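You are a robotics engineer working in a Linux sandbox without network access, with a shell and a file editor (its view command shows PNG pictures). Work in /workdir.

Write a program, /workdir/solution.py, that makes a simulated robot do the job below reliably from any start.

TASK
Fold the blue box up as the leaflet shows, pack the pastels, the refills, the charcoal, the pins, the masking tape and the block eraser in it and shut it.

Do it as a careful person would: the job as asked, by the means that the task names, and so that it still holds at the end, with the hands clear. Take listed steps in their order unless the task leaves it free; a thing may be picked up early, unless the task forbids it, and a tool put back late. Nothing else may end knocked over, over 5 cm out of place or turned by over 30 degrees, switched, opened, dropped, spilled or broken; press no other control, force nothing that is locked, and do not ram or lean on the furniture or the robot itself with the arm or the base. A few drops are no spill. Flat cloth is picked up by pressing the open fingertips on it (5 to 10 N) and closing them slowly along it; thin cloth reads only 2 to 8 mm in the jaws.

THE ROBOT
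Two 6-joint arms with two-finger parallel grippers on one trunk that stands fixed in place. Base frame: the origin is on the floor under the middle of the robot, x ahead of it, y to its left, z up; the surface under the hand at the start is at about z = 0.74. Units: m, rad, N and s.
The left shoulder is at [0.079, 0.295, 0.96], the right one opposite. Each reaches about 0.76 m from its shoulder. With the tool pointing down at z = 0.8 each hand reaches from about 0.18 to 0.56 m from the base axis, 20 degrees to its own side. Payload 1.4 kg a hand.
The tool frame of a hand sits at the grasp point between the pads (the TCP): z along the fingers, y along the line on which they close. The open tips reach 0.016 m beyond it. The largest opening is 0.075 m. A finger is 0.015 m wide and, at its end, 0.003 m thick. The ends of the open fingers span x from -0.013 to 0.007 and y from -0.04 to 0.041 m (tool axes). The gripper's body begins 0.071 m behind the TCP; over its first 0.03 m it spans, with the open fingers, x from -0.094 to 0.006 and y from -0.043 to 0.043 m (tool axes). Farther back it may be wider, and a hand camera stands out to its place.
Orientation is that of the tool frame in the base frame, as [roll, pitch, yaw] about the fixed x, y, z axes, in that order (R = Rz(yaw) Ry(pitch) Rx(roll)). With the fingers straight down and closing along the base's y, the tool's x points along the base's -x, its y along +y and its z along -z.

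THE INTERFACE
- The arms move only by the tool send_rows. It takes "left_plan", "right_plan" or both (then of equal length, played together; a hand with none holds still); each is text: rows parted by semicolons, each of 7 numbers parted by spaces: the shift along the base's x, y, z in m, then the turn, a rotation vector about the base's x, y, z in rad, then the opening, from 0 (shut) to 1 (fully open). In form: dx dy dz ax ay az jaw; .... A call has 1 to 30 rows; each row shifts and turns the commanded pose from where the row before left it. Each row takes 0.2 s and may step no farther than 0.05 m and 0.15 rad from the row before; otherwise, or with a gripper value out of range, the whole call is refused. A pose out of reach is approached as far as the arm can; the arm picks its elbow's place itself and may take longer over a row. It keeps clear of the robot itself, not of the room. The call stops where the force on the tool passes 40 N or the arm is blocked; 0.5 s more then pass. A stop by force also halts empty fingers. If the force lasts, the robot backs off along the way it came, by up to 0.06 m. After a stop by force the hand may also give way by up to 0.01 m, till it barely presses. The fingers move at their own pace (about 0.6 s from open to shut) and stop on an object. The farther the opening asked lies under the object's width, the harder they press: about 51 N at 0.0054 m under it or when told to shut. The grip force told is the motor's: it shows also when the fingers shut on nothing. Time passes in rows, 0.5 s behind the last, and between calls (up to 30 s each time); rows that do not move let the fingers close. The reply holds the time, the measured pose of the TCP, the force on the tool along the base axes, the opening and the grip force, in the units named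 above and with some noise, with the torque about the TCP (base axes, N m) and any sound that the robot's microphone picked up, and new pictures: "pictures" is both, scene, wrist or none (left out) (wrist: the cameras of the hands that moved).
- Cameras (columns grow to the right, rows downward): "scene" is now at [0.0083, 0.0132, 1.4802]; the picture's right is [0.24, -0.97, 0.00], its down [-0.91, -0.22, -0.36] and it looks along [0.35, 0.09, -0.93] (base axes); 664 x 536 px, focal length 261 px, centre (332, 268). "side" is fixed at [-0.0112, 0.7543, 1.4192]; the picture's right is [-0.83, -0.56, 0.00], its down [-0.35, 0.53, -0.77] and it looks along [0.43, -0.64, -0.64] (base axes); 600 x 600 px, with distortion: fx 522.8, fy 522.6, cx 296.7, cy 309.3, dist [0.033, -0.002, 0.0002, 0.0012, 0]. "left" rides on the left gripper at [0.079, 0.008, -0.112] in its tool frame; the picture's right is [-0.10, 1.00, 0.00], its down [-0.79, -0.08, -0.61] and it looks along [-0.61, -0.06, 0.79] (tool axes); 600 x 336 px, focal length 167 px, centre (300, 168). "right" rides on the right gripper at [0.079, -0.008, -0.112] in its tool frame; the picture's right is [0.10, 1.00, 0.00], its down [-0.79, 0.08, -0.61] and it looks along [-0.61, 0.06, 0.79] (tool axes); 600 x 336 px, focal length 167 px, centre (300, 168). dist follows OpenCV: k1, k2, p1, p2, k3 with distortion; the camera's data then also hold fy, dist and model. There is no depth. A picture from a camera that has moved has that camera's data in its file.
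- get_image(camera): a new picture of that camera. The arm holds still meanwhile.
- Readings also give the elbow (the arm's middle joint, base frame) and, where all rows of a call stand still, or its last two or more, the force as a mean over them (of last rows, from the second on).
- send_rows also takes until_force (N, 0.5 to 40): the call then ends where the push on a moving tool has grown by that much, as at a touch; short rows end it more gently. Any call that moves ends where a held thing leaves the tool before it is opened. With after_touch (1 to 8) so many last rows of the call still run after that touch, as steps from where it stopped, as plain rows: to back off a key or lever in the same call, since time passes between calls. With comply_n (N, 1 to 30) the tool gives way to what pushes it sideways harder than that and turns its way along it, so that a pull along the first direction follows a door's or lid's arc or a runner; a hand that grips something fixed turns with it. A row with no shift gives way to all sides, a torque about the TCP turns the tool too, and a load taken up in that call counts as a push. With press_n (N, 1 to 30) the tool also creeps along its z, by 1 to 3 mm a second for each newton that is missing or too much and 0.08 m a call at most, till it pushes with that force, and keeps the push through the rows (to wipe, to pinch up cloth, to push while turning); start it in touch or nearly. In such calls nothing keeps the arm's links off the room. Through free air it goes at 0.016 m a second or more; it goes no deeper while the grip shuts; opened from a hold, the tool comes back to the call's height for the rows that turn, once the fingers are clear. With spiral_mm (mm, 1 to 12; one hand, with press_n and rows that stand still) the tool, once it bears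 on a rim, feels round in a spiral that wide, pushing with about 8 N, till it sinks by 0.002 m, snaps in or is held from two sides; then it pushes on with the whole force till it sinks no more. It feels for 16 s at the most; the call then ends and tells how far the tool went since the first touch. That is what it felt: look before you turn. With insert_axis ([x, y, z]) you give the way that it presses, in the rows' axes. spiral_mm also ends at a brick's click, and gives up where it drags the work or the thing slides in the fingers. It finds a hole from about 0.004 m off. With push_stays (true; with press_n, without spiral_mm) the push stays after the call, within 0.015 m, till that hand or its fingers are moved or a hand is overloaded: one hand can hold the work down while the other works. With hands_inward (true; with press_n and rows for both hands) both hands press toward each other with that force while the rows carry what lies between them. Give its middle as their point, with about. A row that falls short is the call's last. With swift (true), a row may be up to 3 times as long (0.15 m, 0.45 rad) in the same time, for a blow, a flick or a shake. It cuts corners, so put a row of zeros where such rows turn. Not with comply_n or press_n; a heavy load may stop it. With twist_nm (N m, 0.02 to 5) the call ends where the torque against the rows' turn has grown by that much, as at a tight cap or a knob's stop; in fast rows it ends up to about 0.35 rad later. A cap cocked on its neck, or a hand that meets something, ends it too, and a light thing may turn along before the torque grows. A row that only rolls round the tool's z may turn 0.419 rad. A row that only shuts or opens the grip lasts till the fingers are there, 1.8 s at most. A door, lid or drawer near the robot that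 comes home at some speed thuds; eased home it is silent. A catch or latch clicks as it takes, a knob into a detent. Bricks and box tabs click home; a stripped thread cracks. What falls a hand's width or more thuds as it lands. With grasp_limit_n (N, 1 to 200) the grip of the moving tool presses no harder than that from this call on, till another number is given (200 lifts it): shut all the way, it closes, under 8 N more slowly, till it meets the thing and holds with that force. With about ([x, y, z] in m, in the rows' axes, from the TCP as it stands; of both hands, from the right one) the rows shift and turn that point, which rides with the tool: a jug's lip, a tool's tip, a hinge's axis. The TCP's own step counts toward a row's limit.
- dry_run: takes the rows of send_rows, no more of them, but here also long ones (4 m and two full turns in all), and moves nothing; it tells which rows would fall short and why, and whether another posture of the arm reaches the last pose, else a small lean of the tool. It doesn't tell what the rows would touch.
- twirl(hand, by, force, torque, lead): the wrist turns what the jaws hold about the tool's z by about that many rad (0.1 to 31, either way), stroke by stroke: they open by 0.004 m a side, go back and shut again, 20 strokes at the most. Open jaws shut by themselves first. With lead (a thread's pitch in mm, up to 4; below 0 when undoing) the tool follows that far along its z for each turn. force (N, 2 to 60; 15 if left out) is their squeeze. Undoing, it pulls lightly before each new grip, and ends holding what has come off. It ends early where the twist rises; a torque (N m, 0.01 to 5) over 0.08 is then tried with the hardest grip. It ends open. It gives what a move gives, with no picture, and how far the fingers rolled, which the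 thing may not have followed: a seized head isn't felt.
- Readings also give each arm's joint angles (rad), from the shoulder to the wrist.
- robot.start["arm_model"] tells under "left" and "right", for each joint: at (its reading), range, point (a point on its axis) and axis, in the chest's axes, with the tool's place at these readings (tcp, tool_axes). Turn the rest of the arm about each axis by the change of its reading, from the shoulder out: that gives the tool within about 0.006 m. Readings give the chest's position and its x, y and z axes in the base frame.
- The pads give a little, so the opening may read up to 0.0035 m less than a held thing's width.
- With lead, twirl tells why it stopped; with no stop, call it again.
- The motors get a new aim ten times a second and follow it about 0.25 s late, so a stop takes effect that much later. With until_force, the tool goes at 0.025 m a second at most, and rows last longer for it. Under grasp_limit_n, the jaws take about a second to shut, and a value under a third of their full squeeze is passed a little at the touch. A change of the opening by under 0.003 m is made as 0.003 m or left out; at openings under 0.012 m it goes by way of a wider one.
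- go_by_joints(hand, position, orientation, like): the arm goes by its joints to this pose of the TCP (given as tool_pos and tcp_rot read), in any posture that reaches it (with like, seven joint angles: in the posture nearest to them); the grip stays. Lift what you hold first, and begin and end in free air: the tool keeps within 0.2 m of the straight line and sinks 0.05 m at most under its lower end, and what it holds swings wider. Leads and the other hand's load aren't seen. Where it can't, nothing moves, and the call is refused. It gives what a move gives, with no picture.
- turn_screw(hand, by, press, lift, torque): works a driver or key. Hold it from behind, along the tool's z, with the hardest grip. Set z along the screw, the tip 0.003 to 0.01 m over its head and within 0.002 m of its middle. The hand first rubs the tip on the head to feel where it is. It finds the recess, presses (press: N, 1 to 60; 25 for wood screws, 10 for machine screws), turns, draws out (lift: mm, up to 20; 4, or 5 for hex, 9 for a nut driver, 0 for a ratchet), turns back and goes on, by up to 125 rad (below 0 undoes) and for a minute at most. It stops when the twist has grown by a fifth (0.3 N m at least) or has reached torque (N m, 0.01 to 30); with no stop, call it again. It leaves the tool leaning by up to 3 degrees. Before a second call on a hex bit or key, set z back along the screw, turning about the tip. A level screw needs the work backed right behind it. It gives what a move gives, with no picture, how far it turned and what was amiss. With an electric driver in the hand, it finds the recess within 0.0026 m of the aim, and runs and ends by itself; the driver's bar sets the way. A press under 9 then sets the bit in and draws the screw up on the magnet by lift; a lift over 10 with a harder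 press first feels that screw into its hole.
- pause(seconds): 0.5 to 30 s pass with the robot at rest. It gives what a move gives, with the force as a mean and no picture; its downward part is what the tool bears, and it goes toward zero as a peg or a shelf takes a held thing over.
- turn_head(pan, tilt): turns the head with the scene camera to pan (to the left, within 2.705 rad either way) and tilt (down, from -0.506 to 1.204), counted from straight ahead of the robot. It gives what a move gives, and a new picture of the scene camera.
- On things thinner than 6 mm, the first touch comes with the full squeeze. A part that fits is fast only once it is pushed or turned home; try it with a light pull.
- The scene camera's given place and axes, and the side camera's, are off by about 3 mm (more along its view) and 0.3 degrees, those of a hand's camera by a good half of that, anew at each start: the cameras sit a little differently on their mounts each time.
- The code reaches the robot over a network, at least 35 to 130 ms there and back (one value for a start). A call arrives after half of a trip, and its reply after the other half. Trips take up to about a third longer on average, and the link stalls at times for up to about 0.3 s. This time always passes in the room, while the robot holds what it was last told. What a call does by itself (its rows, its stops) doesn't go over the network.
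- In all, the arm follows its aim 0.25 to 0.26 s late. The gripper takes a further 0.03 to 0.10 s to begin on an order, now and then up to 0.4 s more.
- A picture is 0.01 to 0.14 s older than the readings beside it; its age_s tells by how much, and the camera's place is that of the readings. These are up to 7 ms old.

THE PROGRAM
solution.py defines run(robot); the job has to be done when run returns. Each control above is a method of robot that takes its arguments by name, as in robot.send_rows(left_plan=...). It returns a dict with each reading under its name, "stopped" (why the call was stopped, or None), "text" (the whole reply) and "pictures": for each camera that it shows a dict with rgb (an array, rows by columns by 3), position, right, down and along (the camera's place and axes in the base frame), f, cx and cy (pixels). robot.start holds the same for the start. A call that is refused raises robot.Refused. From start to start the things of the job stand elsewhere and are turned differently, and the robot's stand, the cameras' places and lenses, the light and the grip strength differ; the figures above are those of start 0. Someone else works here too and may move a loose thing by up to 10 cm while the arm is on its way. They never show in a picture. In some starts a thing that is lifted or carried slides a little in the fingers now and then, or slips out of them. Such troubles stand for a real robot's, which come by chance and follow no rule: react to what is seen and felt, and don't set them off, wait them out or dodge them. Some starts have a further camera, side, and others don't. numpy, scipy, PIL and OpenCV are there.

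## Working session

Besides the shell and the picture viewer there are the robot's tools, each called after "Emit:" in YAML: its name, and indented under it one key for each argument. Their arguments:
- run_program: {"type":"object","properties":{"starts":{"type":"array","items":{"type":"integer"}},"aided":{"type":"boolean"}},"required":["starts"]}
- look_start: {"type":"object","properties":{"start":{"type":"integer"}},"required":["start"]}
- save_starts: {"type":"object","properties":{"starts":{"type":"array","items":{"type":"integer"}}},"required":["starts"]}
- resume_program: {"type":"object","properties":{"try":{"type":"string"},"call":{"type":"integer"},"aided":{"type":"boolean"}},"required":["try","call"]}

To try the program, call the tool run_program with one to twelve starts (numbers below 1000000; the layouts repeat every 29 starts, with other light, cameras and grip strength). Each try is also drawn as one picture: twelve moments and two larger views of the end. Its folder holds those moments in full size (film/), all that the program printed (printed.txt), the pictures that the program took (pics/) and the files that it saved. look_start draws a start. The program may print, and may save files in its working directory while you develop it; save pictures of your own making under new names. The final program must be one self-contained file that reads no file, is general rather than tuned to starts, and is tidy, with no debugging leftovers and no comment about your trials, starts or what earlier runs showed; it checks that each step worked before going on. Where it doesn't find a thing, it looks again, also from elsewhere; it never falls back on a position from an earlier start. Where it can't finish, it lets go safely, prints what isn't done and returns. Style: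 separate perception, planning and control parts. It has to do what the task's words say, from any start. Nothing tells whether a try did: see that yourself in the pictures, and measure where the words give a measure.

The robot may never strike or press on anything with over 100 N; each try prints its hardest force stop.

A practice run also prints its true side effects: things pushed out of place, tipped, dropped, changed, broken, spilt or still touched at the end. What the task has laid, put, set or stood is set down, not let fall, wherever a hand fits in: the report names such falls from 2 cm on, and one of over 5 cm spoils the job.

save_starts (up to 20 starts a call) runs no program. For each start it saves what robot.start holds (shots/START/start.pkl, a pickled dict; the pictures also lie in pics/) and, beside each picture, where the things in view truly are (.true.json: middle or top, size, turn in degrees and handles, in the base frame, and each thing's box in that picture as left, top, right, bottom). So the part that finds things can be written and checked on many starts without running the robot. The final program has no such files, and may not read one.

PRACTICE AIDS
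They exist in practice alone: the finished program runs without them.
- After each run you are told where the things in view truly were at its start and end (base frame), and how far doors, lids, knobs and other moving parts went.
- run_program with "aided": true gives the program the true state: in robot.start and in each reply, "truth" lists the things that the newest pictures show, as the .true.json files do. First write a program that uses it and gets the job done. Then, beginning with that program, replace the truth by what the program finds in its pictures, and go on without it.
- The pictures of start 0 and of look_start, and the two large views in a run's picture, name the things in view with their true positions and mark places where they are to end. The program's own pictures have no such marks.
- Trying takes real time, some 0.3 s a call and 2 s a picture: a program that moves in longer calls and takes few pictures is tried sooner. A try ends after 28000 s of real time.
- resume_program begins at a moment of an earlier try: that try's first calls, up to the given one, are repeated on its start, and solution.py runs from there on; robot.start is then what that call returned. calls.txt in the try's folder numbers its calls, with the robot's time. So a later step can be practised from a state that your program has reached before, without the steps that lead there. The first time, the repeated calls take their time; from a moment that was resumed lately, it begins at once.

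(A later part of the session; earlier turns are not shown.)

```bash
cd /workdir; sed -n 1,400p src/e_planning.py
```

```text
# ======================================================================================
# Planning
# ======================================================================================

class Waypoint(NamedTuple):
    """A pose of the tool, its opening, and the load that its point `at` puts on the work."""
    pose: np.ndarray
    gap: float
    force: np.ndarray = ZERO
    at: np.ndarray = TIP
    moment: np.ndarray = ZERO

    def shifted(self, u=0, v=0, z=0):
        return Waypoint(frame(origin=(u, v, z)) @ self.pose, self.gap, at=self.at)

    def opened(self, gap):
        return self._replace(gap=gap)

    def on(self, box):
        """From the box frame to the base frame."""
        turn = box.pose[:3, :3]
        return self._replace(pose=box.pose @ self.pose, force=turn @ self.force,
                             moment=turn @ self.moment)

    @property
    def wrench(self):
        return np.r_[self.force, np.cross(self.pose[:3, :3] @ self.at, self.force) + self.moment]


def hand_at(point, yaw=0, tilt=0, roll=0, gap=0, force=ZERO, at=TIP, moment=ZERO):
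    """The tool with its point `at` on a point; the fingers lean by tilt toward the yaw."""
    turn, at = about(Z, yaw) @ about(Y, -tilt) @ about(X, roll) @ DOWN, np.array(at, float)
    return Waypoint(frame(turn, point - turn @ at), gap, np.array(force, float), at, moment)


PARKED = {hand: Waypoint(frame(DOWN, (250, 450 * SIDE[hand], 1000)), OPEN) for hand in HANDS}
HOVER = 72          # height from which the fingertips come down, over the walls


# ---- the ways to do each fold, in the box frame --------------------------------------

@dataclass
class Way:
    """One way to do a step.  Its cost is in mm of clearance that it is worth giving up."""
    hand: str
    cost: float

    def keys(self):
        """Waypoints that stand for the whole motion."""
        raise NotImplementedError

    def partner_keys(self):
        """What the other hand does meanwhile, key by key."""
        return []

    def footing(self):
        """Points that need the table under them."""
        return np.empty((0, 3))

    def brinks(self):
        """Points that may be over the table or beyond it, but not right at its edge."""
        return np.empty((0, 3))


@dataclass
class Straddle(Way):
    """The fingers stand on either side of a panel; sense tells which one is outside."""
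    name: str
    angle: float
    offset: float
    sense: int

    def __post_init__(self):
        self.panel = PANELS[self.name]
        self.origin = np.r_[self.panel.hinge, 0] + self.offset * self.panel.axis
        self.yaw = self.panel.outward - 90 * self.sense
        self.span = self.panel.depth * cos(self.angle)


@dataclass
class Pinch(Straddle):
    """Lifts a flat panel: one finger presses inside its crease, the other takes up its edge."""
    roll: float
    INSET, PRESS, LEVEL = 7, 20, -3.2

    def pose(self, inset, height, gap, roll, opening, press=0, share=0):
        back = 3 * (roll > 0)
        point = self.origin - (inset + back * cos(roll)) * self.panel.across + height * Z
        inner = np.array([0, -self.sense * (gap / 2 + back), TIP[2]])
        waypoint = hand_at(point, self.yaw, 0, self.sense * roll, opening, -press * Z, inner)
        return waypoint._replace(at=inner + self.sense * gap * share * Y)

    def above(self):
        return self.pose(10, HOVER, OPEN, 0, OPEN)

    def lowered(self, height, press=0):
        gap = self.INSET + self.span + 9
        return self.pose(self.INSET, height, gap, self.LEVEL, gap, press, 0.45)

    def shut(self):
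        return self.pose(self.INSET - 1, CARD, self.INSET + self.span - 1, self.LEVEL, 0,
                         self.PRESS, 0.45)

    def inset(self, tool, gap):
        return (self.origin - apply(tool, [0, -self.sense * gap / 2, TIP[2]])) @ self.panel.across

    def rolling(self, inset, gap):
        return [self.pose(inset, CARD, gap, roll, 0, self.PRESS - 3)
                for roll in np.linspace(0, self.roll, 10)]

    def leaving(self, inset, gap):
        return [self.pose(inset, 6, gap + 20, self.roll, OPEN)] * 2 + [
            self.pose(15, 14, OPEN, 0, OPEN), self.above()]

    def keys(self):
        return [self.above(), self.lowered(CARD), self.leaving(self.INSET, self.span + 7)[0]]

    def footing(self):
        return np.array([self.origin - 4 * self.panel.across])

    def brinks(self):
        return np.array([self.origin + (self.span + 3) * self.panel.across])


@dataclass
class Sweep(Straddle):
    """Bends a lifted panel over, to a peak from which it springs back to upright."""
    tilt: float
    peak: float
    GAP = 45

    def pose(self, out, height, force=ZERO):
        at = [TIP_CORNER[0] * (self.tilt > 0), self.sense * self.GAP / 2, TIP[2]]
        return hand_at(self.origin + out * self.panel.across + height * Z, self.yaw, self.tilt, 0,
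                       self.GAP, force, at)

    def at_angle(self, angle, effort=1):
        depth, across = self.panel.depth, self.panel.across
        moment = effort * crease_moment(self.name, angle, self.angle)
        if angle <= 90:
            lap = np.interp(angle, [40, 70], [min(11, depth * sin(self.angle) + 0.5), 11])
            push = max(5 * effort, moment / depth / max(sin(angle), 0.6))
            return self.pose(depth * cos(angle) + CARD / 2 * sin(angle),
                             CARD / 2 + depth * sin(angle) - lap, -push * across)
        radius = depth - 11
        if self.name in SIDES:      # far over, the ears' feet bear on the flat walls
            moment += effort * np.interp(angle, [130, 145], [0, 150])
        return self.pose(radius * cos(angle) + CARD / 2 * sin(angle),
                         CARD / 2 * (1 - cos(angle)) + radius * sin(angle),
                         moment / radius * (cos(angle) * Z - sin(angle) * across))

    def beside(self, off, up):
        return self.at_angle(self.angle).shifted(*(off * self.panel.across + up * Z))

    def above(self):
        return self.pose(self.span + 14, HOVER)

    def bending(self):
        first = np.arange(self.angle + 6, 50, 6)
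        return [self.at_angle(a) for a in np.r_[first, np.linspace(max(52, self.angle), self.peak, 10)]]

    def leaving(self):
        return [self.at_angle(angle, max(0, (angle - 90) / (self.peak - 89)))
                for angle in np.arange(self.peak, 89, -22)] + [self.pose(20, HOVER)]

    def keys(self):
        return [self.above(), self.beside(14, 0), self.at_angle(90), self.at_angle(self.peak)]


@dataclass
class EarTurn(Way):
    """Takes an ear of an upright side wall from above and turns it in; first is the hand's turn."""
    name: str
    angle: float
    wall: float
    first: float
    peak: float
    GAP, HEIGHT = 50, 16

    def pose(self, turn, gap, height=HEIGHT, place=None):
        hinge = PANELS[self.name].hinge
        side, end = np.sign(hinge)
        way = direction(end * (90 + side * (turn if place is None else place)))
        point = np.array([side * PANELS["far"].hinge[0], hinge[1]]) + (42 if side > 0 else 37) * way
        return hand_at(np.r_[point, height], end * (90 + side * turn) + 180 * (side > 0), gap=gap)

    def around(self, height=HEIGHT):
        lean = 30 * cos(self.wall) * np.sign(PANELS[self.name].hinge[0])
        return self.pose(self.first, self.GAP, height, self.angle).shifted(u=lean)

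    def turning(self, start, end):
        return [self.pose(turn, 0) for turn in np.linspace(start, end, int(abs(end - start) / 6) + 2)[1:]]

    def keys(self):
        return [self.around(HOVER), self.around(), self.pose(88, 22, HOVER)] + [
            self.pose(turn, 0) for turn in np.linspace(self.first, self.peak, 6)]


STRIP_FOOT = np.array([PANELS["front"].hinge[1], CARD / 2])


def is_raised(strip):
    return strip[0] > 12 or sum(strip) > 55


def strip_point(angles, beyond):
    """(v, z) on the middle plane of the front strip, beyond the inner wall's crease or before it."""
    front, top, inner = (direction(180 - total) for total in np.cumsum(angles))
    return (STRIP_FOOT + PANELS["front"].depth * front
            + (PANELS["top"].depth + min(beyond, 0)) * top + max(beyond, 0) * inner)


@dataclass
class Crack(Way):
    """Takes up the front strip and bends its two close creases, one after the other.

    Card goes on bending where it has once given way.  So the jaws hold the inner crease
    straight, with their tips at the upper one, while that one is bent.
    """
    angles: tuple
    tilt: float
    OFFSET, WEDGE, LOOSE, HELD = -15, 43, 25, 16
    UPRIGHT, LEANING, FLATTENED = (82, 0, 0), (58, 35, 0), (76, 0, 12)

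    def pose(self, point, slope, gap=0, moment=0, force=(0, 0)):
        """The tip of the outer finger on a point."""
        at = [TIP_CORNER[0] if self.tilt else TIP[0], (CARD - max(gap, CARD)) / 2, TIP[2]]
        turn = about(X, 90 - slope) @ about(Y, -self.tilt) @ DOWN
        return Waypoint(frame(turn, np.r_[self.OFFSET, point] - turn @ at), gap, np.r_[0, force],
                        np.array(at), -moment * X)

    def along(self, angles, beyond, gap=0, moment=None):
        """With a moment in the crease that is bent, and that of the front wall's own crease."""
        spring = np.clip(6 * (angles[0] - 42), -150, 220)
        push = 0 if moment is None else (spring - moment) / (48 + max(beyond, 0))
        return self.pose(strip_point(angles, beyond), sum(angles), gap, moment or 0,
                         push * direction(90 - angles[0]))

    def bending(self, start, end, beyond, moment):
        count = int(abs(np.subtract(end, start)).max() / 10) + 2
        return [self.along(angles, beyond, 0, moment) for angles in np.linspace(start, end, count)[1:]]

    @property
    def taken(self):
        """The strip's angles when it is first gripped."""
        return (20, 20, 50) if is_raised(self.angles) else (58, 3, 26)

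    def approach(self):
        """Two waypoints in free air, then those that bring the inner wall between the fingers."""
        edge = strip_point(self.angles, PANELS["inner"].depth)
        if is_raised(self.angles):
            outside = min(edge[0], strip_point(self.angles, 0)[0]) - 15
            return [self.pose((outside, z), 90, OPEN) for z in (edge[1] + 30, edge[1] + 10, 42)] + [
                self.along(self.taken, self.HELD, 20, -100)]
        under = min(16, (edge[1] - 5.5) / sin(self.WEDGE))
        tip = edge + under * direction(-self.WEDGE)
        return [self.pose(tip + shift, self.WEDGE, self.LOOSE) for shift in ((-25, 50), (-14, 1), (-2, 0))] + [
            self.along(angles, beyond, self.LOOSE, -120) for angles, beyond in (
                ((8, 5, 32), 41 - under), ((30, 6, 28), 25), ((55, 5, 25), 20), ((66, 3, 24), 16))] + [
            self.along(self.taken, self.HELD, 14, -60)]

    def regripping(self):
        """The outer finger goes round the kink, and sets the front wall up from below."""
        return [self.pose(point, slope, gap) for point, slope, gap in (
            ((-125, 58), 75, 42), ((-141, 46), 65, 48), ((-138, 11), 52, 48), ((-115, 10), 50, 48))] + [
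            self.along((front, 0, 0), -12, gap, moment)
            for front, gap, moment in ((50, 40, 0), (65, 28, -40), (82, 17, -60))]

    @staticmethod
    def beyond(tool):
        """How far the fingertips are beyond the inner crease of the straight strip."""
        return length(apply(tool, TIP)[1:] - STRIP_FOOT) - PANELS["front"].depth - PANELS["top"].depth

    @staticmethod
    def bend(tool):
        """By how much the strip is bent between its foot and the fingers."""
        return heading(apply(tool, TIP)[1:] - STRIP_FOOT) - heading(-tool[1:3, 2])

    def keys(self):
        return self.approach() + self.regripping()[2::2] + [
            self.along((16, 8, 104), self.HELD), self.along((16, 112, 0), -6),
            self.along((76, 48, 0), -6), self.along((60, 55, 0), 55, 37)]


@dataclass
class Tuck(Way):
    """Rolls the front wall up and its inner wall over, and presses the tabs into the floor."""
    tilt: float
    OFFSET, ROLL = -8, 57

    def pose(self, point, gap, roll, force=(0, 0)):
        """The leading finger on a point."""
        return hand_at(np.r_[self.OFFSET, point], 0, self.tilt, roll, gap, np.r_[0, force], [0, gap / 2, TIP[2]])

    def behind(self, point, push=0):
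        """The trailing finger on a point."""
        return self.pose(point + OPEN * direction(self.ROLL), OPEN, self.ROLL, (push, 0))

    def over(self, total):
        """The leading finger on the inner wall, the three creases adding up to a total."""
        push, press = (np.interp(total, [158, 180, 205, 230], values) for values in ([5, 4, 3, 1], [0, -3, -4, -4]))
        point = (-69, 52) + 33 * direction(180 - total) + CARD / 2 * direction(270 - total)
        span = point - (-77, 32)
        roll = np.clip(heading(span), 0, self.ROLL)
        return self.pose(point, span[0] / cos(roll), roll, (push, press))

    def clamp(self, height, press=0):
        return self.pose((-66, height), 9.5, -1, (0, -press)).opened(0)

    def start(self):
        return self.behind((-140, 14))

    def raising(self):
        return [self.behind(point, push) for point, push in (
            ((-114, 13), 0), ((-99, 23), 2), ((-88, 31), 4), ((-77, 34), 5))]

    def rolling(self):
        return [self.over(total) for total in np.linspace(130, 230, 6)] + [
            self.pose((-51, 16), 25, -1), self.pose((-56, 13), 19.5, -1)]

    def keys(self):
        return [self.start().shifted(0, -10, 50), self.start(), *self.raising(), *self.rolling()[::2],
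                self.clamp(86)]


@dataclass
class WallPress(Way):
    """Presses on the top of the front wall with the shut fingers."""
    offset: float
    tilt: float

    def pose(self, height=50, press=0):
        return hand_at([self.offset, -69.5, height], 0, self.tilt, 0, 0, -press * Z)

    def keys(self):
        return [self.pose(HOVER + 20), self.pose()]


@dataclass
class WallGrip(Way):
    """Takes an upright wall from above."""
    name: str
    offset: float
    sense: int
    tilt: float

    def pose(self, height=27, gap=0):
        panel = PANELS[self.name]
        middle = np.r_[panel.hinge, height] + self.offset * panel.axis
        middle -= 3.3 * (self.name == "front") * panel.across
        return hand_at(middle, panel.outward - 90 * self.sense, self.tilt, gap=gap)

    def keys(self):
        return [self.pose(HOVER, 40), self.pose()]


@dataclass
class Drag(Way):
    """Both hands press on the flat blank, far apart."""
    offset: float
    turn: float
    SPOTS = {"left": 225, "right": -100}

    def pair(self, height=CARD, press=0):
        return [hand_at([self.offset, self.SPOTS[hand], height], self.turn - 22 * SIDE[hand], 10, 0, 15,
                        -press * Z, TIP_CORNER) for hand in HANDS]

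    def keys(self):
        return [self.pair(HOVER)[0], self.pair()[0]]

    def partner_keys(self):
        return [self.pair(HOVER)[1], self.pair()[1]]

    def footing(self):
        return np.array([[self.offset - 10, v, 0] for v in self.SPOTS.values()])


def lid_point(back, lid, along, flap=0, down=0, out=0):
    """(v, z) so far along the lid, then down the flap, then off the outer face."""
    return (np.array([PANELS["back"].hinge[1], CARD / 2]) + 47.1 * direction(back)
            + along * direction(back + lid) + down * direction(back + lid + flap)
            + out * direction(back + lid + flap - 90))


@dataclass
class LidWay(Way):
    """The left hand works on the lid, from behind; the right hand holds the front wall."""
    back: float
    lid: float
    flap: float
    tilt: float
    MIDDLE, LID = -5, PANELS["lid"].depth

    def holding(self, height=27, gap=0, force=(0, 0)):
        return hand_at([self.MIDDLE, -70.8, height], gap=gap, force=np.r_[0, force])

    def partner_keys(self):
        return [self.holding()] * len(self.keys())
```

```bash
cd /workdir; sed -n 400,800p src/e_planning.py
```

```text
@dataclass
class LidLift(LidWay):
    """Takes the flap and lifts the lid with the back wall off the table."""

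    def pose(self, back, down=21, gap=0, pull=0):
        flap = min(self.flap - 0.35 * back, 80 - 0.7 * back)
        return hand_at(np.r_[self.MIDDLE, lid_point(back, self.lid, self.LID, flap, down)], 0, self.tilt,
                       back + self.lid + flap - 90, gap, np.r_[0, pull * direction(back + 90)])

    def keys(self):
        return [self.pose(self.back, 75, 30), self.pose(self.back), self.pose(25), self.pose(50),
                self.pose(24, 65, 30)]


@dataclass
class LidPush(LidWay):
    """Pushes the lifted lid up from below till the back wall stands."""

    def pose(self, back, off=0, push=0):
        slope = max(back, 48)
        point = (lid_point(back, self.lid, self.LID, out=CARD / 2) - 22 * direction(slope)
                 + off * direction(slope - 90))
        return hand_at(np.r_[self.MIDDLE, point], 0, self.tilt, -58, 0,
                       np.r_[0, push * direction(back + 90)], [0, -3, TIP[2]])

    def keys(self):
        return [self.pose(self.back, 30).shifted(0, 25, 45), self.pose(self.back, 30),
                self.pose(60), self.pose(94), self.pose(48, 25).shifted(0, 30, 30)]


@dataclass
class LidClose(LidWay):
    """The left hand spans lid and back wall; the right one holds against it, then guides the flap."""
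    ROLL, AJAR = 66, 68

    def spanning(self, back, lid, push=0, slant=0, off=12, out=0, brace=0):
        """The leading finger on the lid, the trailing one so far off the back wall."""
        lid = max(lid, self.lid)
        point = lid_point(back, lid, np.interp(lid, [30, 60], [48, 56]), out=CARD / 2 + out)
        trail = np.array([75.5 + off, 32]) - point
        if back < 90:
            gap, roll = min(OPEN, (point[1] - 36) / 0.92), self.ROLL
        elif length(trail) < OPEN:
            gap, roll = length(trail), min(self.ROLL, -heading(trail))
        else:
            gap, roll = OPEN, min(self.ROLL, np.arccos(min(trail[0] / OPEN, 1)) / DEG)
        force = np.r_[0, push * direction(90 + back + lid + slant)] - brace * Y
        at = [0, -gap / 2 - np.interp(back + lid + roll, [170, 185], [3, 0]), TIP[2]]
        return hand_at(np.r_[self.MIDDLE, point], 0, self.tilt, -roll, gap, force, at)

    def backstop(self, roll, push, off=0):
        return hand_at([self.MIDDLE, -75.5 - off, 30 + roll / 7], 0, self.tilt, roll, 30, push * Y,
                       [TIP[0], -15, TIP[2]])

    def pointing(self, point, force=(0, 0)):
        return hand_at(np.r_[self.MIDDLE, point], 0, self.tilt, self.ROLL, 0, np.r_[0, force])

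    def on_flap(self, lid, flap, push, down, out=2):
        return self.pointing(lid_point(90, lid, self.LID, flap, down, out), push * direction(180 + lid + flap))

    def start(self):
        return self.spanning(self.back, self.lid, out=15).shifted(0, 60, 40)

    def raising(self):
        """(left, right) waypoints till the lid leans over the box."""
        backs = np.linspace(min(self.back, 85), 90, 6)
        return [(self.spanning(back, 0, (back - backs[0]) / 20), self.holding(force=(hold, -8)))
                for back, hold in zip(backs, (0, 0, 0, 1, 1, 2))] + [
            (self.spanning(90, lid, push), self.holding(force=(hold, -8)))
            for lid, push, hold in ((12, 4, 3), (22, 6, 4), (30, 6.5, 4))]

    def handing_over(self):
        return [(self.spanning(90, 30, 6.5), self.holding(force=(4, 0)))] + [
            (self.spanning(90, lid, 6.5), self.backstop(roll, 4))
            for lid, roll in ((30, 10), (33, 25), (36, 40), (38, 55))]

    def lowering(self):
        return [(self.spanning(90, lid, push, slant, off), self.backstop(55, hold))
                for lid, push, slant, off, hold in ((45, 6.5, 3, 10, 3), (52, 6, 6, 7, 2),
                                                    (60, 5, 8, 6, 1.5), (self.AJAR, 4.5, 10, 5, 1))]

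    def withdrawing(self):
        return [self.backstop(55, 0, 6), self.backstop(55, 0, 35), self.pointing((-120, 86))]

    def ready(self):
        return self.spanning(90, self.AJAR, 4.5, 10, 1), self.on_flap(self.AJAR, self.flap, 0, 24, 15)

    def tucking(self):
        stages = [(self.AJAR, push, flap, bend, down) for push, flap, bend, down in zip(
            (4, 3, 3, 3.5), np.linspace(self.flap, 110, 4), (0, 1.5, 3.5, 5.5), (28, 26, 24, 22))]
        stages += [(72, 5, 108, 5.5, 21), (77, 5, 106, 6, 18)]
        return [(self.spanning(90, lid, push, 10, 1, brace=0.88 * bend), self.on_flap(lid, flap, bend, down))
                for lid, push, flap, bend, down in stages]

    def pressing(self):
        return [(self.spanning(90, 81, 5, 5, 1, brace=4), self.on_flap(81, 100, 5, 12)),
                (self.spanning(90, 84, 5, 0, 1), self.pointing((-85, 62))),
                (self.spanning(90, 90, 9, 0, 1), self.pointing((-95, 70)))]

    def _pairs(self):
        return ([(self.start(), self.holding())] + self.raising()[::4] + self.handing_over()[2::2]
                + [(self.lowering()[-1][0], right) for right in self.withdrawing()]
                + self.tucking()[3::2] + self.pressing()[::2])

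    def keys(self):
        return [left for left, _ in self._pairs()]

    def partner_keys(self):
        return [right for _, right in self._pairs()]


def lid_ways(kind, angles, tilts):
    return [kind("left", abs(tilt - tilts[0]) / 2, angles["back"], angles["lid"], angles["flap"], tilt)
            for tilt in tilts]


def pinches(name, angle):
    stride = PANELS[name].width / 4 if name in SIDES else 15
    return [Pinch(hand, 2 * abs(k) + 44 - roll, name, angle, k * stride, sense, roll)
            for hand in HANDS for k in (0, -1, 1) for sense in (1, -1) for roll in (44, 37)]


def sweeps(name, angle, peak):
    stride = PANELS[name].width / 4 if name in SIDES else 15
    return [Sweep(hand, abs(k) + tilt / 10, name, angle, k * stride, sense, tilt, peak)
            for hand in HANDS for k in (0, -1, 1) for sense in (1, -1) for tilt in (0, 12, 25)]


def ear_turns(name, angles, peak):
    angle, wall = angles[name], angles[PANELS[name].parent]
    return [EarTurn(hand, lead / 8, name, angle, wall, max(angle, 0) + lead, peak)
            for hand in HANDS for lead in range(0, 49, 8)]


def cracks(angles):
    return [Crack(hand, tilt / 2, angles, tilt) for hand in HANDS for tilt in (0, 10)]


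def tucks():
    return [Tuck(hand, abs(tilt - 10) / 4, tilt) for hand in HANDS for tilt in (10, 0, 20)]


def wall_presses(offset):
    return [WallPress(hand, tilt / 2, offset, tilt) for hand in HANDS for tilt in (0, 10)]


def grips_to_slide(box):
    names = ["front"] if is_locked(box.angles) else [side for side in SIDES if box.angles[side] > 65]
    if not names:
        return [Drag("left", abs(offset + 30) / 20, offset, -box.yaw / 2) for offset in (-60, -30, 0, 30)]
    return [WallGrip(hand, abs(offset) / 20 + tilt / 10, name, offset, sense, tilt)
            for name in names for hand in HANDS for offset in (0, -35, 35) for sense in (1, -1)
            for tilt in (0, 15)]


def is_locked(angles):
    """Only its tabs keep the front wall upright."""
    return angles["front"] > 83


# ---- room ----------------------------------------------------------------------------

AMPLE = 20          # clearance beyond which more is no better
NO_ROOM = -99.0


def slabs(shapes):
    """The panels that stand off the table in any of these shapes: (frames, centres, half sizes)."""
    found = []
    for angles in shapes:
        for name, fold in panel_frames(angles).items():
            if fold[2, 2] < 0.98 or fold[2, 3] > 6 or name == "flap":
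                corners = np.array(PANELS[name].outline)
                found.append((invert(fold), np.r_[corners.min(0) + corners.max(0), CARD] / 2,
                              np.r_[np.ptp(corners, axis=0), CARD] / 2))
    return found


def off_card(points, found, radii=0):
    return np.min([(length(np.maximum(abs(apply(fold, points) - centre) - half, 0)) - radii).min(-1)
                   for fold, centre, half in found], axis=0)


def off_trunk(balls):
    """From the platform that carries the arms."""
    return (length(np.maximum(balls[..., [0, 2]] - (170, 868), 0)) - RADII).min(-1)


def apart(balls, others):
    squares = ((balls ** 2).sum(-1)[..., None] + (others ** 2).sum(-1)[..., None, :]
               - 2 * balls @ others.swapaxes(-1, -2))
    return (np.sqrt(abs(squares)) - RADII - RADII[:, None]).min((-1, -2))


def reach(chain, poses, gaps):
    """The room that an arm has at each of these poses, and its balls."""
    angles, miss = chain.solve(poses)
    balls = arm_balls(chain, angles, gaps)
    room = np.minimum(150 * chain.slack(angles), off_trunk(balls) + 4)
    return np.where(miss < 0.5, room, NO_ROOM), balls


def poses_of(waypoints):
    return np.array([w.pose for w in waypoints]), np.array([w.gap for w in waypoints], float)


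@dataclass
class Plan:
    score: float = NO_ROOM
    room: float = NO_ROOM
    box: Box = None             # where the box has to lie
    way: Way = None
    hold: Waypoint = None       # of the other hand, which presses the box on the table
    grip: Way = None            # by which the box is slid there


class Planner:
    """Chooses where the box lies, which hand does what, and how the arms get there."""
    STATION = np.array([375, -75, 0])

    def __init__(self, belief, ground):
        self.chains = {hand: belief.true_chain(hand) for hand in HANDS}
        self.box, self.ground = belief.box, ground

    def arrange(self, ways, shapes=(), spots=(), press=0, stay=False):
        """The best of these ways, with a hold on one of the spots if there are any."""
        best = self._best([self.box], [None], [0], ways, shapes, spots, press)
        if stay or best.room >= 12:
            return best
        moved = self._best(*self._places(), ways, shapes, spots, press)
        return max(best, moved, key=lambda plan: plan.score)

    def _best(self, boxes, grips, costs, ways, shapes, spots, press):
        best = Plan()
        if not boxes:
            return best
        places = np.array([box.pose for box in boxes])
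        rooms, balls = zip(*(self._room_of(way, places) for way in ways))
        rooms = np.minimum(rooms, AMPLE)
        charges = np.add.outer([way.cost for way in ways], costs)
        holds = self._holds(spots, press, shapes) if len(spots) else None
        reached = {}
        for flat in np.argsort(charges - rooms, axis=None)[:400]:
            w, p = np.unravel_index(flat, rooms.shape)
            room, hold, charge = rooms[w, p], None, charges[w, p]
            if room - charge <= best.score:
                break
            if holds:
                key = (OTHER[ways[w].hand], p)
                if key not in reached:
                    reached[key] = self._reach_holds(key[0], places[p], holds, shapes)
                own, own_balls, index = reached[key]
                if not len(index):
                    continue
                own = np.minimum(own, apart(own_balls[:, None], balls[w][p]).min(1) - 6).clip(None, room)
                choice = np.argmax(own - holds[1][index])
                room, hold, charge = own[choice], holds[0][index[choice]], charge + holds[1][index[choice]]
            if room - charge > best.score:
                best = Plan(room - charge, room, boxes[p], ways[w], hold, grips[p])
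        return best

    def _room_of(self, way, places):
        poses, gaps = poses_of(way.keys())
        room, balls = reach(self.chains[way.hand], places[:, None] @ poses, gaps)
        if way.partner_keys():
            others, other_gaps = poses_of(way.partner_keys())
            other, other_balls = reach(self.chains[OTHER[way.hand]], places[:, None] @ others, other_gaps)
            room = np.min([room, other, apart(balls, other_balls) - 6], axis=0)
        room = room.min(1)
        points = np.vstack([apply(pose, finger_points(gap, side, (0, 20)))
                            for pose, gap in zip(poses, gaps) for side in (1, -1)])
        for low, spare in ((points[points[:, 2] < 8], 8), (points[points[:, 2] < 26], 24)):
            room = np.minimum(room, self.ground.room(apply(places, low)).min(1, initial=AMPLE) + spare)
        footing, brinks = (apply(places, points)[..., 0] - self.ground.edge
                           for points in (way.footing(), way.brinks()))
        return np.c_[room, 1.5 * np.c_[footing, abs(brinks)] - 6].min(1), balls

    @staticmethod
    def _holds(spots, press, shapes):
        """Waypoints that press on the spots, what each costs, and its room among the panels."""
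        choices = lattice(range(len(spots)), range(-140, 141, 20), (0, 12, 22, 32, 42))
        holds = [hand_at(np.r_[spots[int(k)], CARD], yaw, tilt, 0, 15, -press * Z, TIP_CORNER)
                 for k, yaw, tilt in choices]
        room = 2 * off_card(apply(poses_of(holds)[0], hand_points(15)), slabs(shapes)) + 4
        keep = room > 8
        return list(itertools.compress(holds, keep)), (choices @ [0.4, 0, 0.05])[keep], room[keep]

    def _reach_holds(self, hand, place, holds, shapes):
        poses = poses_of(holds[0])[0]
        room, balls = reach(self.chains[hand], place @ poses, 15)
        index = np.flatnonzero((room > 4) & (apply(place @ poses, TIP)[:, 0] > self.ground.edge + 15))
        if not len(index):
            return room[index], balls[index], index
        above = reach(self.chains[hand], frame(origin=HOVER * Z) @ place @ poses[index], 15)[0]
        links = off_card(apply(invert(place), balls[index, 8:]), slabs(shapes), RADII[8:])
        return np.min([room[index], holds[2][index], above + 6, 2 * links + 4], axis=0), balls[index], index

    def _places(self):
        """Where the box can be slid to: the boxes, the grips for it, and what each costs."""
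        here = np.array([self.box.x, self.box.y, self.box.yaw])
        places = lattice(range(335, 476, 10), range(-195, 76, 15), range(-32, 33, 8))
        outline = mark_places(self.box.placed(0, 0, 0), np.arange(0, len(MARK_PANEL), 3))[0] - TABLE * Z
        outline = outline[outline[:, 2] < 24]
        least = min(8, self.ground.room(apply(self.box.pose, outline)).min() - 2)
        for share in (1, 0.5, 0.25, 0.75):
            poses = np.array([self.box.placed(*(here + share * (place - here))).pose for place in places])
            points = apply(poses.reshape(-1, 4, 4), outline)
            places = places[(self.ground.room(points).min(1) >= (8 if share == 1 else least))
                            & (points[..., 0].max(1) < self.ground.limit + 5)
                            & (places[:, 0] > self.ground.edge + 65)]
        boxes = [self.box.placed(*place) for place in places]
        poses = np.array([box.pose for box in [self.box] + boxes])
        grips = [grip for grip in grips_to_slide(self.box) if self._room_of(grip, poses[:1])[0][0] > 4]
        if not grips or not boxes:
            return [], [], []
        rooms = np.array([self._room_of(grip, poses)[0] for grip in grips])
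        rooms = np.minimum(rooms[:, 1:], rooms[:, :1]).clip(None, AMPLE)
        choice = (rooms - [[grip.cost] for grip in grips]).argmax(0)
        costs = 3 + length((places - self.STATION) * [1, 1, 3]) / 25
        good = np.flatnonzero(rooms[choice, np.arange(len(boxes))] > 4)
        return [boxes[k] for k in good], [grips[choice[k]] for k in good], costs[good]

    def route(self, hand, postures, goal, gap):
        """Joint angles by way of which an arm gets to a goal through free air."""
        chain, start = self.chains[hand], postures[hand][0]
        other = arm_balls(self.chains[OTHER[hand]], *postures[OTHER[hand]])
        found, body = slabs([self.box.angles]), hand_points(max(gap, postures[hand][1]))
        to_box, parked = invert(self.box.pose), chain.solve(PARKED[hand].pose)[0]

        def room(angles):
            points, balls = apply(to_box @ chain.forward(angles)[0], body), arm_balls(chain, angles, gap)
            return np.min([off_card(points, found), off_card(apply(to_box, balls[:, 8:]), found, RADII[8:]),
                           points[..., 2].min(-1) - 25, off_trunk(balls), apart(balls, other),
                           200 * chain.slack(angles) + 5])

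        def raised(angles, by):
            return chain.solve(frame(origin=by * Z) @ chain.forward(angles)[0], angles)[0]

        def worth(nodes):
            path = np.vstack([np.linspace(a, b, 14) for a, b in zip([start] + nodes, nodes)])
            return min(room(path) + 2, room(np.array([start, goal])), AMPLE) - len(nodes)

        lifts = [([], [])] + [([raised(start, by)], [raised(goal, by)]) for by in (50, 110)]
        return max((up + via + down + [goal] for via in ([], [parked]) for up, down in lifts), key=worth)

    def lookouts(self, names, cameras):
        """For each hand that can: (worth, hand, waypoint) from which the creases' angles show best."""
        columns = [3 + CREASES.index(name) for name in names]
        carried = np.flatnonzero(CARRIED[MARK_PANEL][:, np.array(columns) - 3].any(1))
        target = mark_places(self.box, carried)[0].mean(0)
        found, to_box, results = slabs([self.box.angles]), invert(self.box.pose), []
        for hand, (camera, free) in cameras.items():
            chain = self.chains[hand]
            choices = lattice((-50, -25, 0, 25, 50), (0, 20, 40), (45, 85))
            points = [hand_at(target, chain.bearing(target) + turn, tilt, gap=OPEN, at=(12, 0, TIP[2] + off))
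                      for turn, tilt, off in choices]
            points = [w.shifted(z=max(0, TABLE + HOVER - apply(w.pose, TIP)[2])) for w in points]
            poses = poses_of(points)[0]
            usable = ((reach(chain, poses, OPEN)[0] > 12)
                      & (off_card(apply(to_box @ poses, hand_points(OPEN)), found) > 20))
            ranked = []
            for waypoint in itertools.compress(points, usable):
                seeing = replace(camera, pose=waypoint.pose @ camera.pose)
                marks = visible_marks(seeing, free, self.box)
                slopes = mark_slopes(seeing, self.box, marks.index, marks.normal)[2][:, columns]
                ranked.append((np.log((slopes ** 2).sum(0) + 0.01).mean(), hand, waypoint))
            results += [max(ranked, key=lambda entry: entry[0])] if ranked else []
        return sorted(results, key=lambda entry: -entry[0])
```

```bash
cd /workdir; cat src/f_control.py src/g_workcell.py
```

```text
# ======================================================================================
# Control
# ======================================================================================

class Trouble(Exception):
    """An attempt that has to be broken off."""


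class Slipped(Trouble):
    """What the fingers held has left them."""


class Arm:
    """Turns wanted joint angles and loads into rows, allowing for friction, sag and softness."""
    PLAY = np.array([1, 4, 1, 9, 8.5, 9]) / 1000                # rad that friction holds back
    STIFFNESS = np.array([200, 350, 250, 19, 10.5, 9]) * 1000   # N mm per rad

    def __init__(self, hand, chain, reply):
        self.hand, self.chain, self.sag = hand, chain, np.zeros(6)
        self.read(reply)
        self.opening = min(self.gap, OPEN)
        self.anchor()

    def read(self, reply):
        roll, pitch, yaw = np.array(reply[self.hand + "_tcp_rot"]) / DEG
        pose = frame(about(Z, yaw) @ about(Y, pitch) @ about(X, roll),
                     1000 * np.array(reply[self.hand + "_tool_pos"]))
        self.angles = self.chain.solve(pose, np.array(reply[self.hand + "_joint angles"])[JOINTS])[0]
        self.gap = 1000 * reply[self.hand + "_finger_gap"]

    def anchor(self):
        """The commanded pose has become the measured one."""
        self.wanted = self.expected = self.aimed = self.commanded = self.angles
        self.goal, self.wrench = None, np.zeros(6)

    def learn_sag(self, trust):
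        """For an arm at rest in free air.  Part of each miss is chance."""
        self.sag = self.sag + trust * (self.expected - self.angles)
        self.expected = self.angles

    def row(self, angles, opening, wrench):
        lead = angles - self.expected
        self.aimed = np.where(abs(lead) > 3e-4,
                              angles + self.sag + self.PLAY * np.clip(lead / 0.0015, -1, 1), self.aimed)
        self.expected = np.clip(self.expected, self.aimed - self.sag - self.PLAY,
                                self.aimed - self.sag + self.PLAY)
        command = np.clip(self.aimed + self.chain.jacobian(angles)[1].T @ wrench / self.STIFFNESS,
                          self.chain.low + 0.002, self.chain.high - 0.002)
        step = difference(*self.chain.forward(np.array([command, self.commanded]))[0])
        self.wanted, self.commanded, self.opening, self.wrench = angles, command, opening, wrench
        return np.r_[step[:3] / 1000, step[3:], np.clip(opening / OPEN, 0, 1)]


class Rig:
    """Moves the hands to where they should truly be.  All waypoints are in the base frame."""

    def __init__(self, robot):
        self.robot = robot
        self.belief = Belief({hand: Chain(robot.start, hand) for hand in HANDS})
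        self.arms = {hand: Arm(hand, self.belief.chains[hand], robot.start) for hand in HANDS}
        self.clicks = 0

    def call(self, control, **arguments):
        try:
            reply = getattr(self.robot, control)(**arguments)
        except self.robot.Refused as refusal:
            raise Trouble(f"{control} was refused: {refusal}") from None
        if "left_tool_pos" in reply:
            for arm in self.arms.values():
                arm.read(reply)
        self.clicks += str(reply.get("heard", "")).count("click")
        return reply

    def postures(self):
        return {hand: (arm.angles, arm.gap) for hand, arm in self.arms.items()}

    def tool(self, hand):
        return self.belief.tool_pose(hand, self.arms[hand].angles)

    def aim(self, hand):
        arm = self.arms[hand]
        return self.belief.tool_pose(hand, arm.wanted) if arm.goal is None else arm.goal

    def here(self, hand):
        return Waypoint(self.aim(hand), self.arms[hand].opening)

    def readings_for(self, hand, pose, near=None):
        if near is None:
            near = self.belief.true_chain(hand).solve(pose)[0]
        angles, miss = self.belief.readings_for(hand, pose, near)
        if miss > 6:
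            raise Trouble(f"out of the {hand} hand's reach")
        return angles

    def move(self, paths, step=35, turn=0.11, dwell=0, sudden=False, **options):
        """Straight from waypoint to waypoint.  Sudden: the fingers get their opening at once."""
        tracks = {hand: [] for hand in paths}
        last = {hand: (self.aim(hand), self.arms[hand].opening, self.arms[hand].wrench) for hand in paths}
        for stage in zip(*paths.values()):
            count = 1
            for hand, end in zip(paths, stage):
                way = difference(end.pose, last[hand][0])
                count = max(count, int(np.ceil(max(length(way[:3]) / step, length(way[3:]) / turn,
                                                   length(end.force - last[hand][2][:3]) / 8) - 1e-6)))
            for hand, end in zip(paths, stage):
                pose, gap, wrench = last[hand]
                gap = end.gap if sudden else gap
                for share in np.arange(1, count + 1) / count:
                    near = tracks[hand][-1][0] if tracks[hand] else self.arms[hand].wanted
                    tracks[hand].append((self.readings_for(hand, blend(pose, end.pose, share), near),
                                         gap + share * (end.gap - gap), wrench + share * (end.wrench - wrench)))
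                last[hand] = (end.pose, end.gap, end.wrench)
        self._play(tracks, dwell, **options)
        for hand in paths:
            self.arms[hand].goal = last[hand][0]

    def swing(self, routes, goals):
        """From node to node of each route by the joints, through free air."""
        tracks = {}
        for hand, nodes in routes.items():
            legs = zip([self.arms[hand].wanted] + nodes, nodes)
            tracks[hand] = [(angles, goals[hand].gap, np.zeros(6)) for a, b in legs
                            for angles in np.linspace(a, b, int(abs(b - a).max() / 0.09) + 2)[1:]]
        count = max(map(len, tracks.values()))
        self._play({hand: track + track[-1:] * (count - len(track)) for hand, track in tracks.items()}, 2)
        for hand in routes:
            self.arms[hand].goal = goals[hand].pose
            self.arms[hand].learn_sag(0.6)

    def settle(self, hand):
        """Nudge a hand in free air if it is not where it should be."""
        for _ in range(2):
            self.arms[hand].learn_sag(0.5)
            if length(apply(self.tool(hand), TIP) - apply(self.aim(hand), TIP)) <= 2:
                break
            self.move({hand: [self.here(hand)]}, dwell=1)

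    def _play(self, tracks, dwell, carrying=False, **options):
        stages = list(zip(*tracks.values()))
        stages += stages[-1:] * dwell
        while stages:
            rows, owners = [], []
            for index, stage in enumerate(stages):
                steps = np.array([self.arms[hand].row(*point) for hand, point in zip(tracks, stage)])
                parts = int(max(length(steps[:, :3]).max() / 0.0495, length(steps[:, 3:6]).max() / 0.149)) + 1
                steps[:, :6] /= parts
                rows += [steps] * parts
                owners += [index] * parts
            done = self._send(list(tracks), rows, carrying, options)
            stages = stages[owners[done] + 1:] if done < len(rows) else []

    def _send(self, hands, rows, carrying, options):
        """The number of rows that ran.  Card that springs out of the fingers is no trouble."""
        for first in range(0, len(rows), 30):
            plans = {hand + "_plan": "; ".join(" ".join(f"{value:.5f}" for value in row[k])
                                               for row in rows[first:first + 30])
                     for k, hand in enumerate(hands)}
            reply = self.call("send_rows", **plans, **options)
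            stopped = reply["stopped"] or next((key for key in reply if "out of reach" in key), None)
            if stopped:
                for hand in hands:
                    self.arms[hand].anchor()
                if "left the tool" not in stopped:
                    raise Trouble(stopped)
                if carrying:
                    raise Slipped(stopped)
                row = re.search(r"row (\d+)", stopped)
                return first + int(row.group(1)) - 1 if row else first
        return len(rows)

class Lost(Trouble):
    """The box is not where it was last seen."""


class Unfinished(Exception):
    """The job cannot go on."""


class Workcell:
    """Ties looking, planning and moving together.  Its waypoints are in the box frame."""

    def __init__(self, robot):
        self.rig = Rig(robot)
        self.belief = self.rig.belief
        self.ground = None
        self.hand_cameras = {}      # in the tool frame, each with its pixels that the fingers leave free
        self.holds = {}             # the waypoint with which a hand holds the box

    @property
    def box(self):
        return self.belief.box

    @property
    def planner(self):
        return Planner(self.belief, self.ground)

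    def tool(self, hand):
        return invert(self.box.pose) @ self.rig.tool(hand)

    # ---- moving

    def go(self, hand, *waypoints, **options):
        """A hand that holds the box meanwhile leans against what the other one pushes."""
        paths = {hand: [waypoint.on(self.box) for waypoint in waypoints]}
        for holder, hold in self.holds.items():
            paths.setdefault(holder, [
                hold._replace(pose=self.rig.aim(holder), force=hold.force - waypoint.force * [0.8, 0.8, 0])
                for waypoint in paths[hand]])
        self.rig.move(paths, **options)

    def go_both(self, pairs, **options):
        self.rig.move({hand: [waypoint.on(self.box) for waypoint in path]
                       for hand, path in zip(HANDS, zip(*pairs))}, **options)

    def place(self, hand, *waypoints):
        """Go through free air and come to rest right on the last waypoint."""
        self.go(hand, *waypoints, dwell=1)
        self.rig.settle(hand)

    def press(self, hand, waypoint):
        """Touch first, so that the fingertips have a footing when the load comes."""
        self.go(hand, *[waypoint.shifted(z=-1.5)] * 2, waypoint, step=4)

    def shut(self, hand, waypoint, force):
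        self.go(hand, waypoint, sudden=True, dwell=4, grasp_limit_n=force)
        return self.rig.arms[hand].gap

    def release(self, hand, waypoint, *onward):
        self.go(hand, *[waypoint] * 3, *onward, sudden=True, grasp_limit_n=200)

    def travel(self, goals):
        """To these waypoints, given in the base frame, by the joints."""
        self.rig.swing({hand: self.planner.route(hand, self.rig.postures(),
                                                 self.rig.readings_for(hand, goal.pose), goal.gap)
                        for hand, goal in goals.items()}, goals)

    def park(self, *hands):
        for hand in hands:
            if length(difference(self.rig.tool(hand), PARKED[hand].pose)[:3]) > 40:
                self.travel({hand: PARKED[hand]})

    def approach(self, hand, waypoint):
        """Bring a hand near its work and see from there how the box lies."""
        if OTHER[hand] not in self.holds:
            self.park(OTHER[hand])
        self.travel({hand: waypoint.on(self.box)})
        self.look(hand)

    def hold(self, hand, waypoint):
        self.press(hand, waypoint)
        self.holds[hand] = waypoint.on(self.box)

    def hold_down(self, hand, waypoint):
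        self.approach(hand, waypoint.shifted(z=HOVER))
        self.place(hand, waypoint.shifted(z=7))
        self.hold(hand, waypoint)

    def unhold(self):
        for hand in list(self.holds):
            self.park(OTHER[hand])
            del self.holds[hand]
            here = self.rig.here(hand)
            here = here.opened(here.gap or 35)
            self.rig.move({hand: [here] * 3 + [here.shifted(z=8), here.shifted(z=HOVER - 7)]},
                          sudden=True, grasp_limit_n=200)

    def let_go(self):
        """Loosen the fingers and draw the hands out, wherever they are."""
        holders, self.holds = self.holds, {}
        for hand in sorted(HANDS, key=lambda hand: hand in holders):
            for _ in range(3):
                here = self.rig.here(hand).opened(min(self.rig.arms[hand].gap + 18, OPEN))
                if here.pose[2, 3] > TABLE + 220:
                    break
                out = here.shifted(*(-40 * here.pose[:3, 2]))
                try:
                    self.rig.move({hand: [here] * 3 + [out, out.shifted(z=40)]},
                                  step=20, sudden=True, grasp_limit_n=200)
                    self.park(hand)
                    break
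                except Trouble:
                    continue

    # ---- looking

    def view(self, name):
        picture = self.rig.call("get_image", camera=name)["pictures"][name]
        return View(name, picture, self.belief, self.rig.postures())

    def observe(self, views, **options):
        fit = observe_box(self.belief, views, **options)
        for arm in self.rig.arms.values():
            arm.goal = None
        return fit

    def look(self, hand, spread=3, **options):
        self.belief.loosen(spread)
        if self.observe([self.view(hand)], **options).refuted:
            raise Lost("the box is not where it was")

    def find_box(self, swing=30, ranges=None):
        """Search the whole table with the head camera."""
        self.park(*HANDS)
        for pan in (0, 0.3, -0.3):
            self.rig.call("turn_head", pan=pan, tilt=1.1)
            view = self.view("scene")
            place = locate_box(view, self.box, self.box.yaw + np.arange(-swing, swing + 1, 3))
            if place:
                self.belief.expect_place(place, 8)
                self.observe([view], ranges=ranges)
                return view
        raise Unfinished("the box is nowhere to be seen")

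    def measure(self, ranges):
        """Find the angles of some creases, and the place of the box, with the hands off it."""
        for search in (False, True):
            if search:
                self.find_box(ranges=ranges)
            views = []
            for _, hand, waypoint in self.planner.lookouts(ranges, self.hand_cameras):
                self.park(OTHER[hand])
                self.travel({hand: waypoint})
                views.append(self.view(hand))
                self.belief.loosen(5)
                fit = self.observe(views, ranges=ranges)
                if fit.support() > 0.7 and all(fit.support(name) > 0.5 for name in ranges):
                    return
            if views and fit.support() > 0.6:
                return

    def get_ready(self):
        """Find the blank and the free table, and learn how the hands lie off their readings."""
        self.rig.swing({hand: [self.rig.readings_for(hand, PARKED[hand].pose)] for hand in HANDS}, PARKED)
        self.belief.expect_place((450, -50, 0), 100)
        self.ground = survey_ground(self.find_box(swing=75), self.box)
        for number, (u, v, height, tilt, turn) in enumerate(
                [(-20, 132, 120, 15, 0), (-60, 108, 80, 30, 40), (10, 144, 70, 20, -35)]):
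            goals = {}
            for hand in HANDS:
                point = apply(self.box.pose, [u, 40 + v * SIDE[hand], height])
                aimed = hand_at(point, self.belief.chains[hand].bearing(point), tilt).pose
                spun = twisted(np.r_[ZERO, aimed[:3, 2] * turn * SIDE[hand] * DEG], point) @ aimed
                goals[hand] = Waypoint(spun, OPEN)
            self.rig.swing({hand: [self.rig.readings_for(hand, goals[hand].pose)] for hand in HANDS}, goals)
            views = [self.view(hand) for hand in HANDS]
            for view in views:
                angles = self.rig.arms[view.name].angles
                observe_fingers(self.belief, view, angles)
                mount = invert(self.belief.chains[view.name].forward(angles)[0]) @ view.told.pose
                self.hand_cameras.setdefault(view.name, (replace(view.told, pose=mount), view.free))
            self.observe(views, reaches=(8, 4) if number else (25, 15, 8, 4))
```

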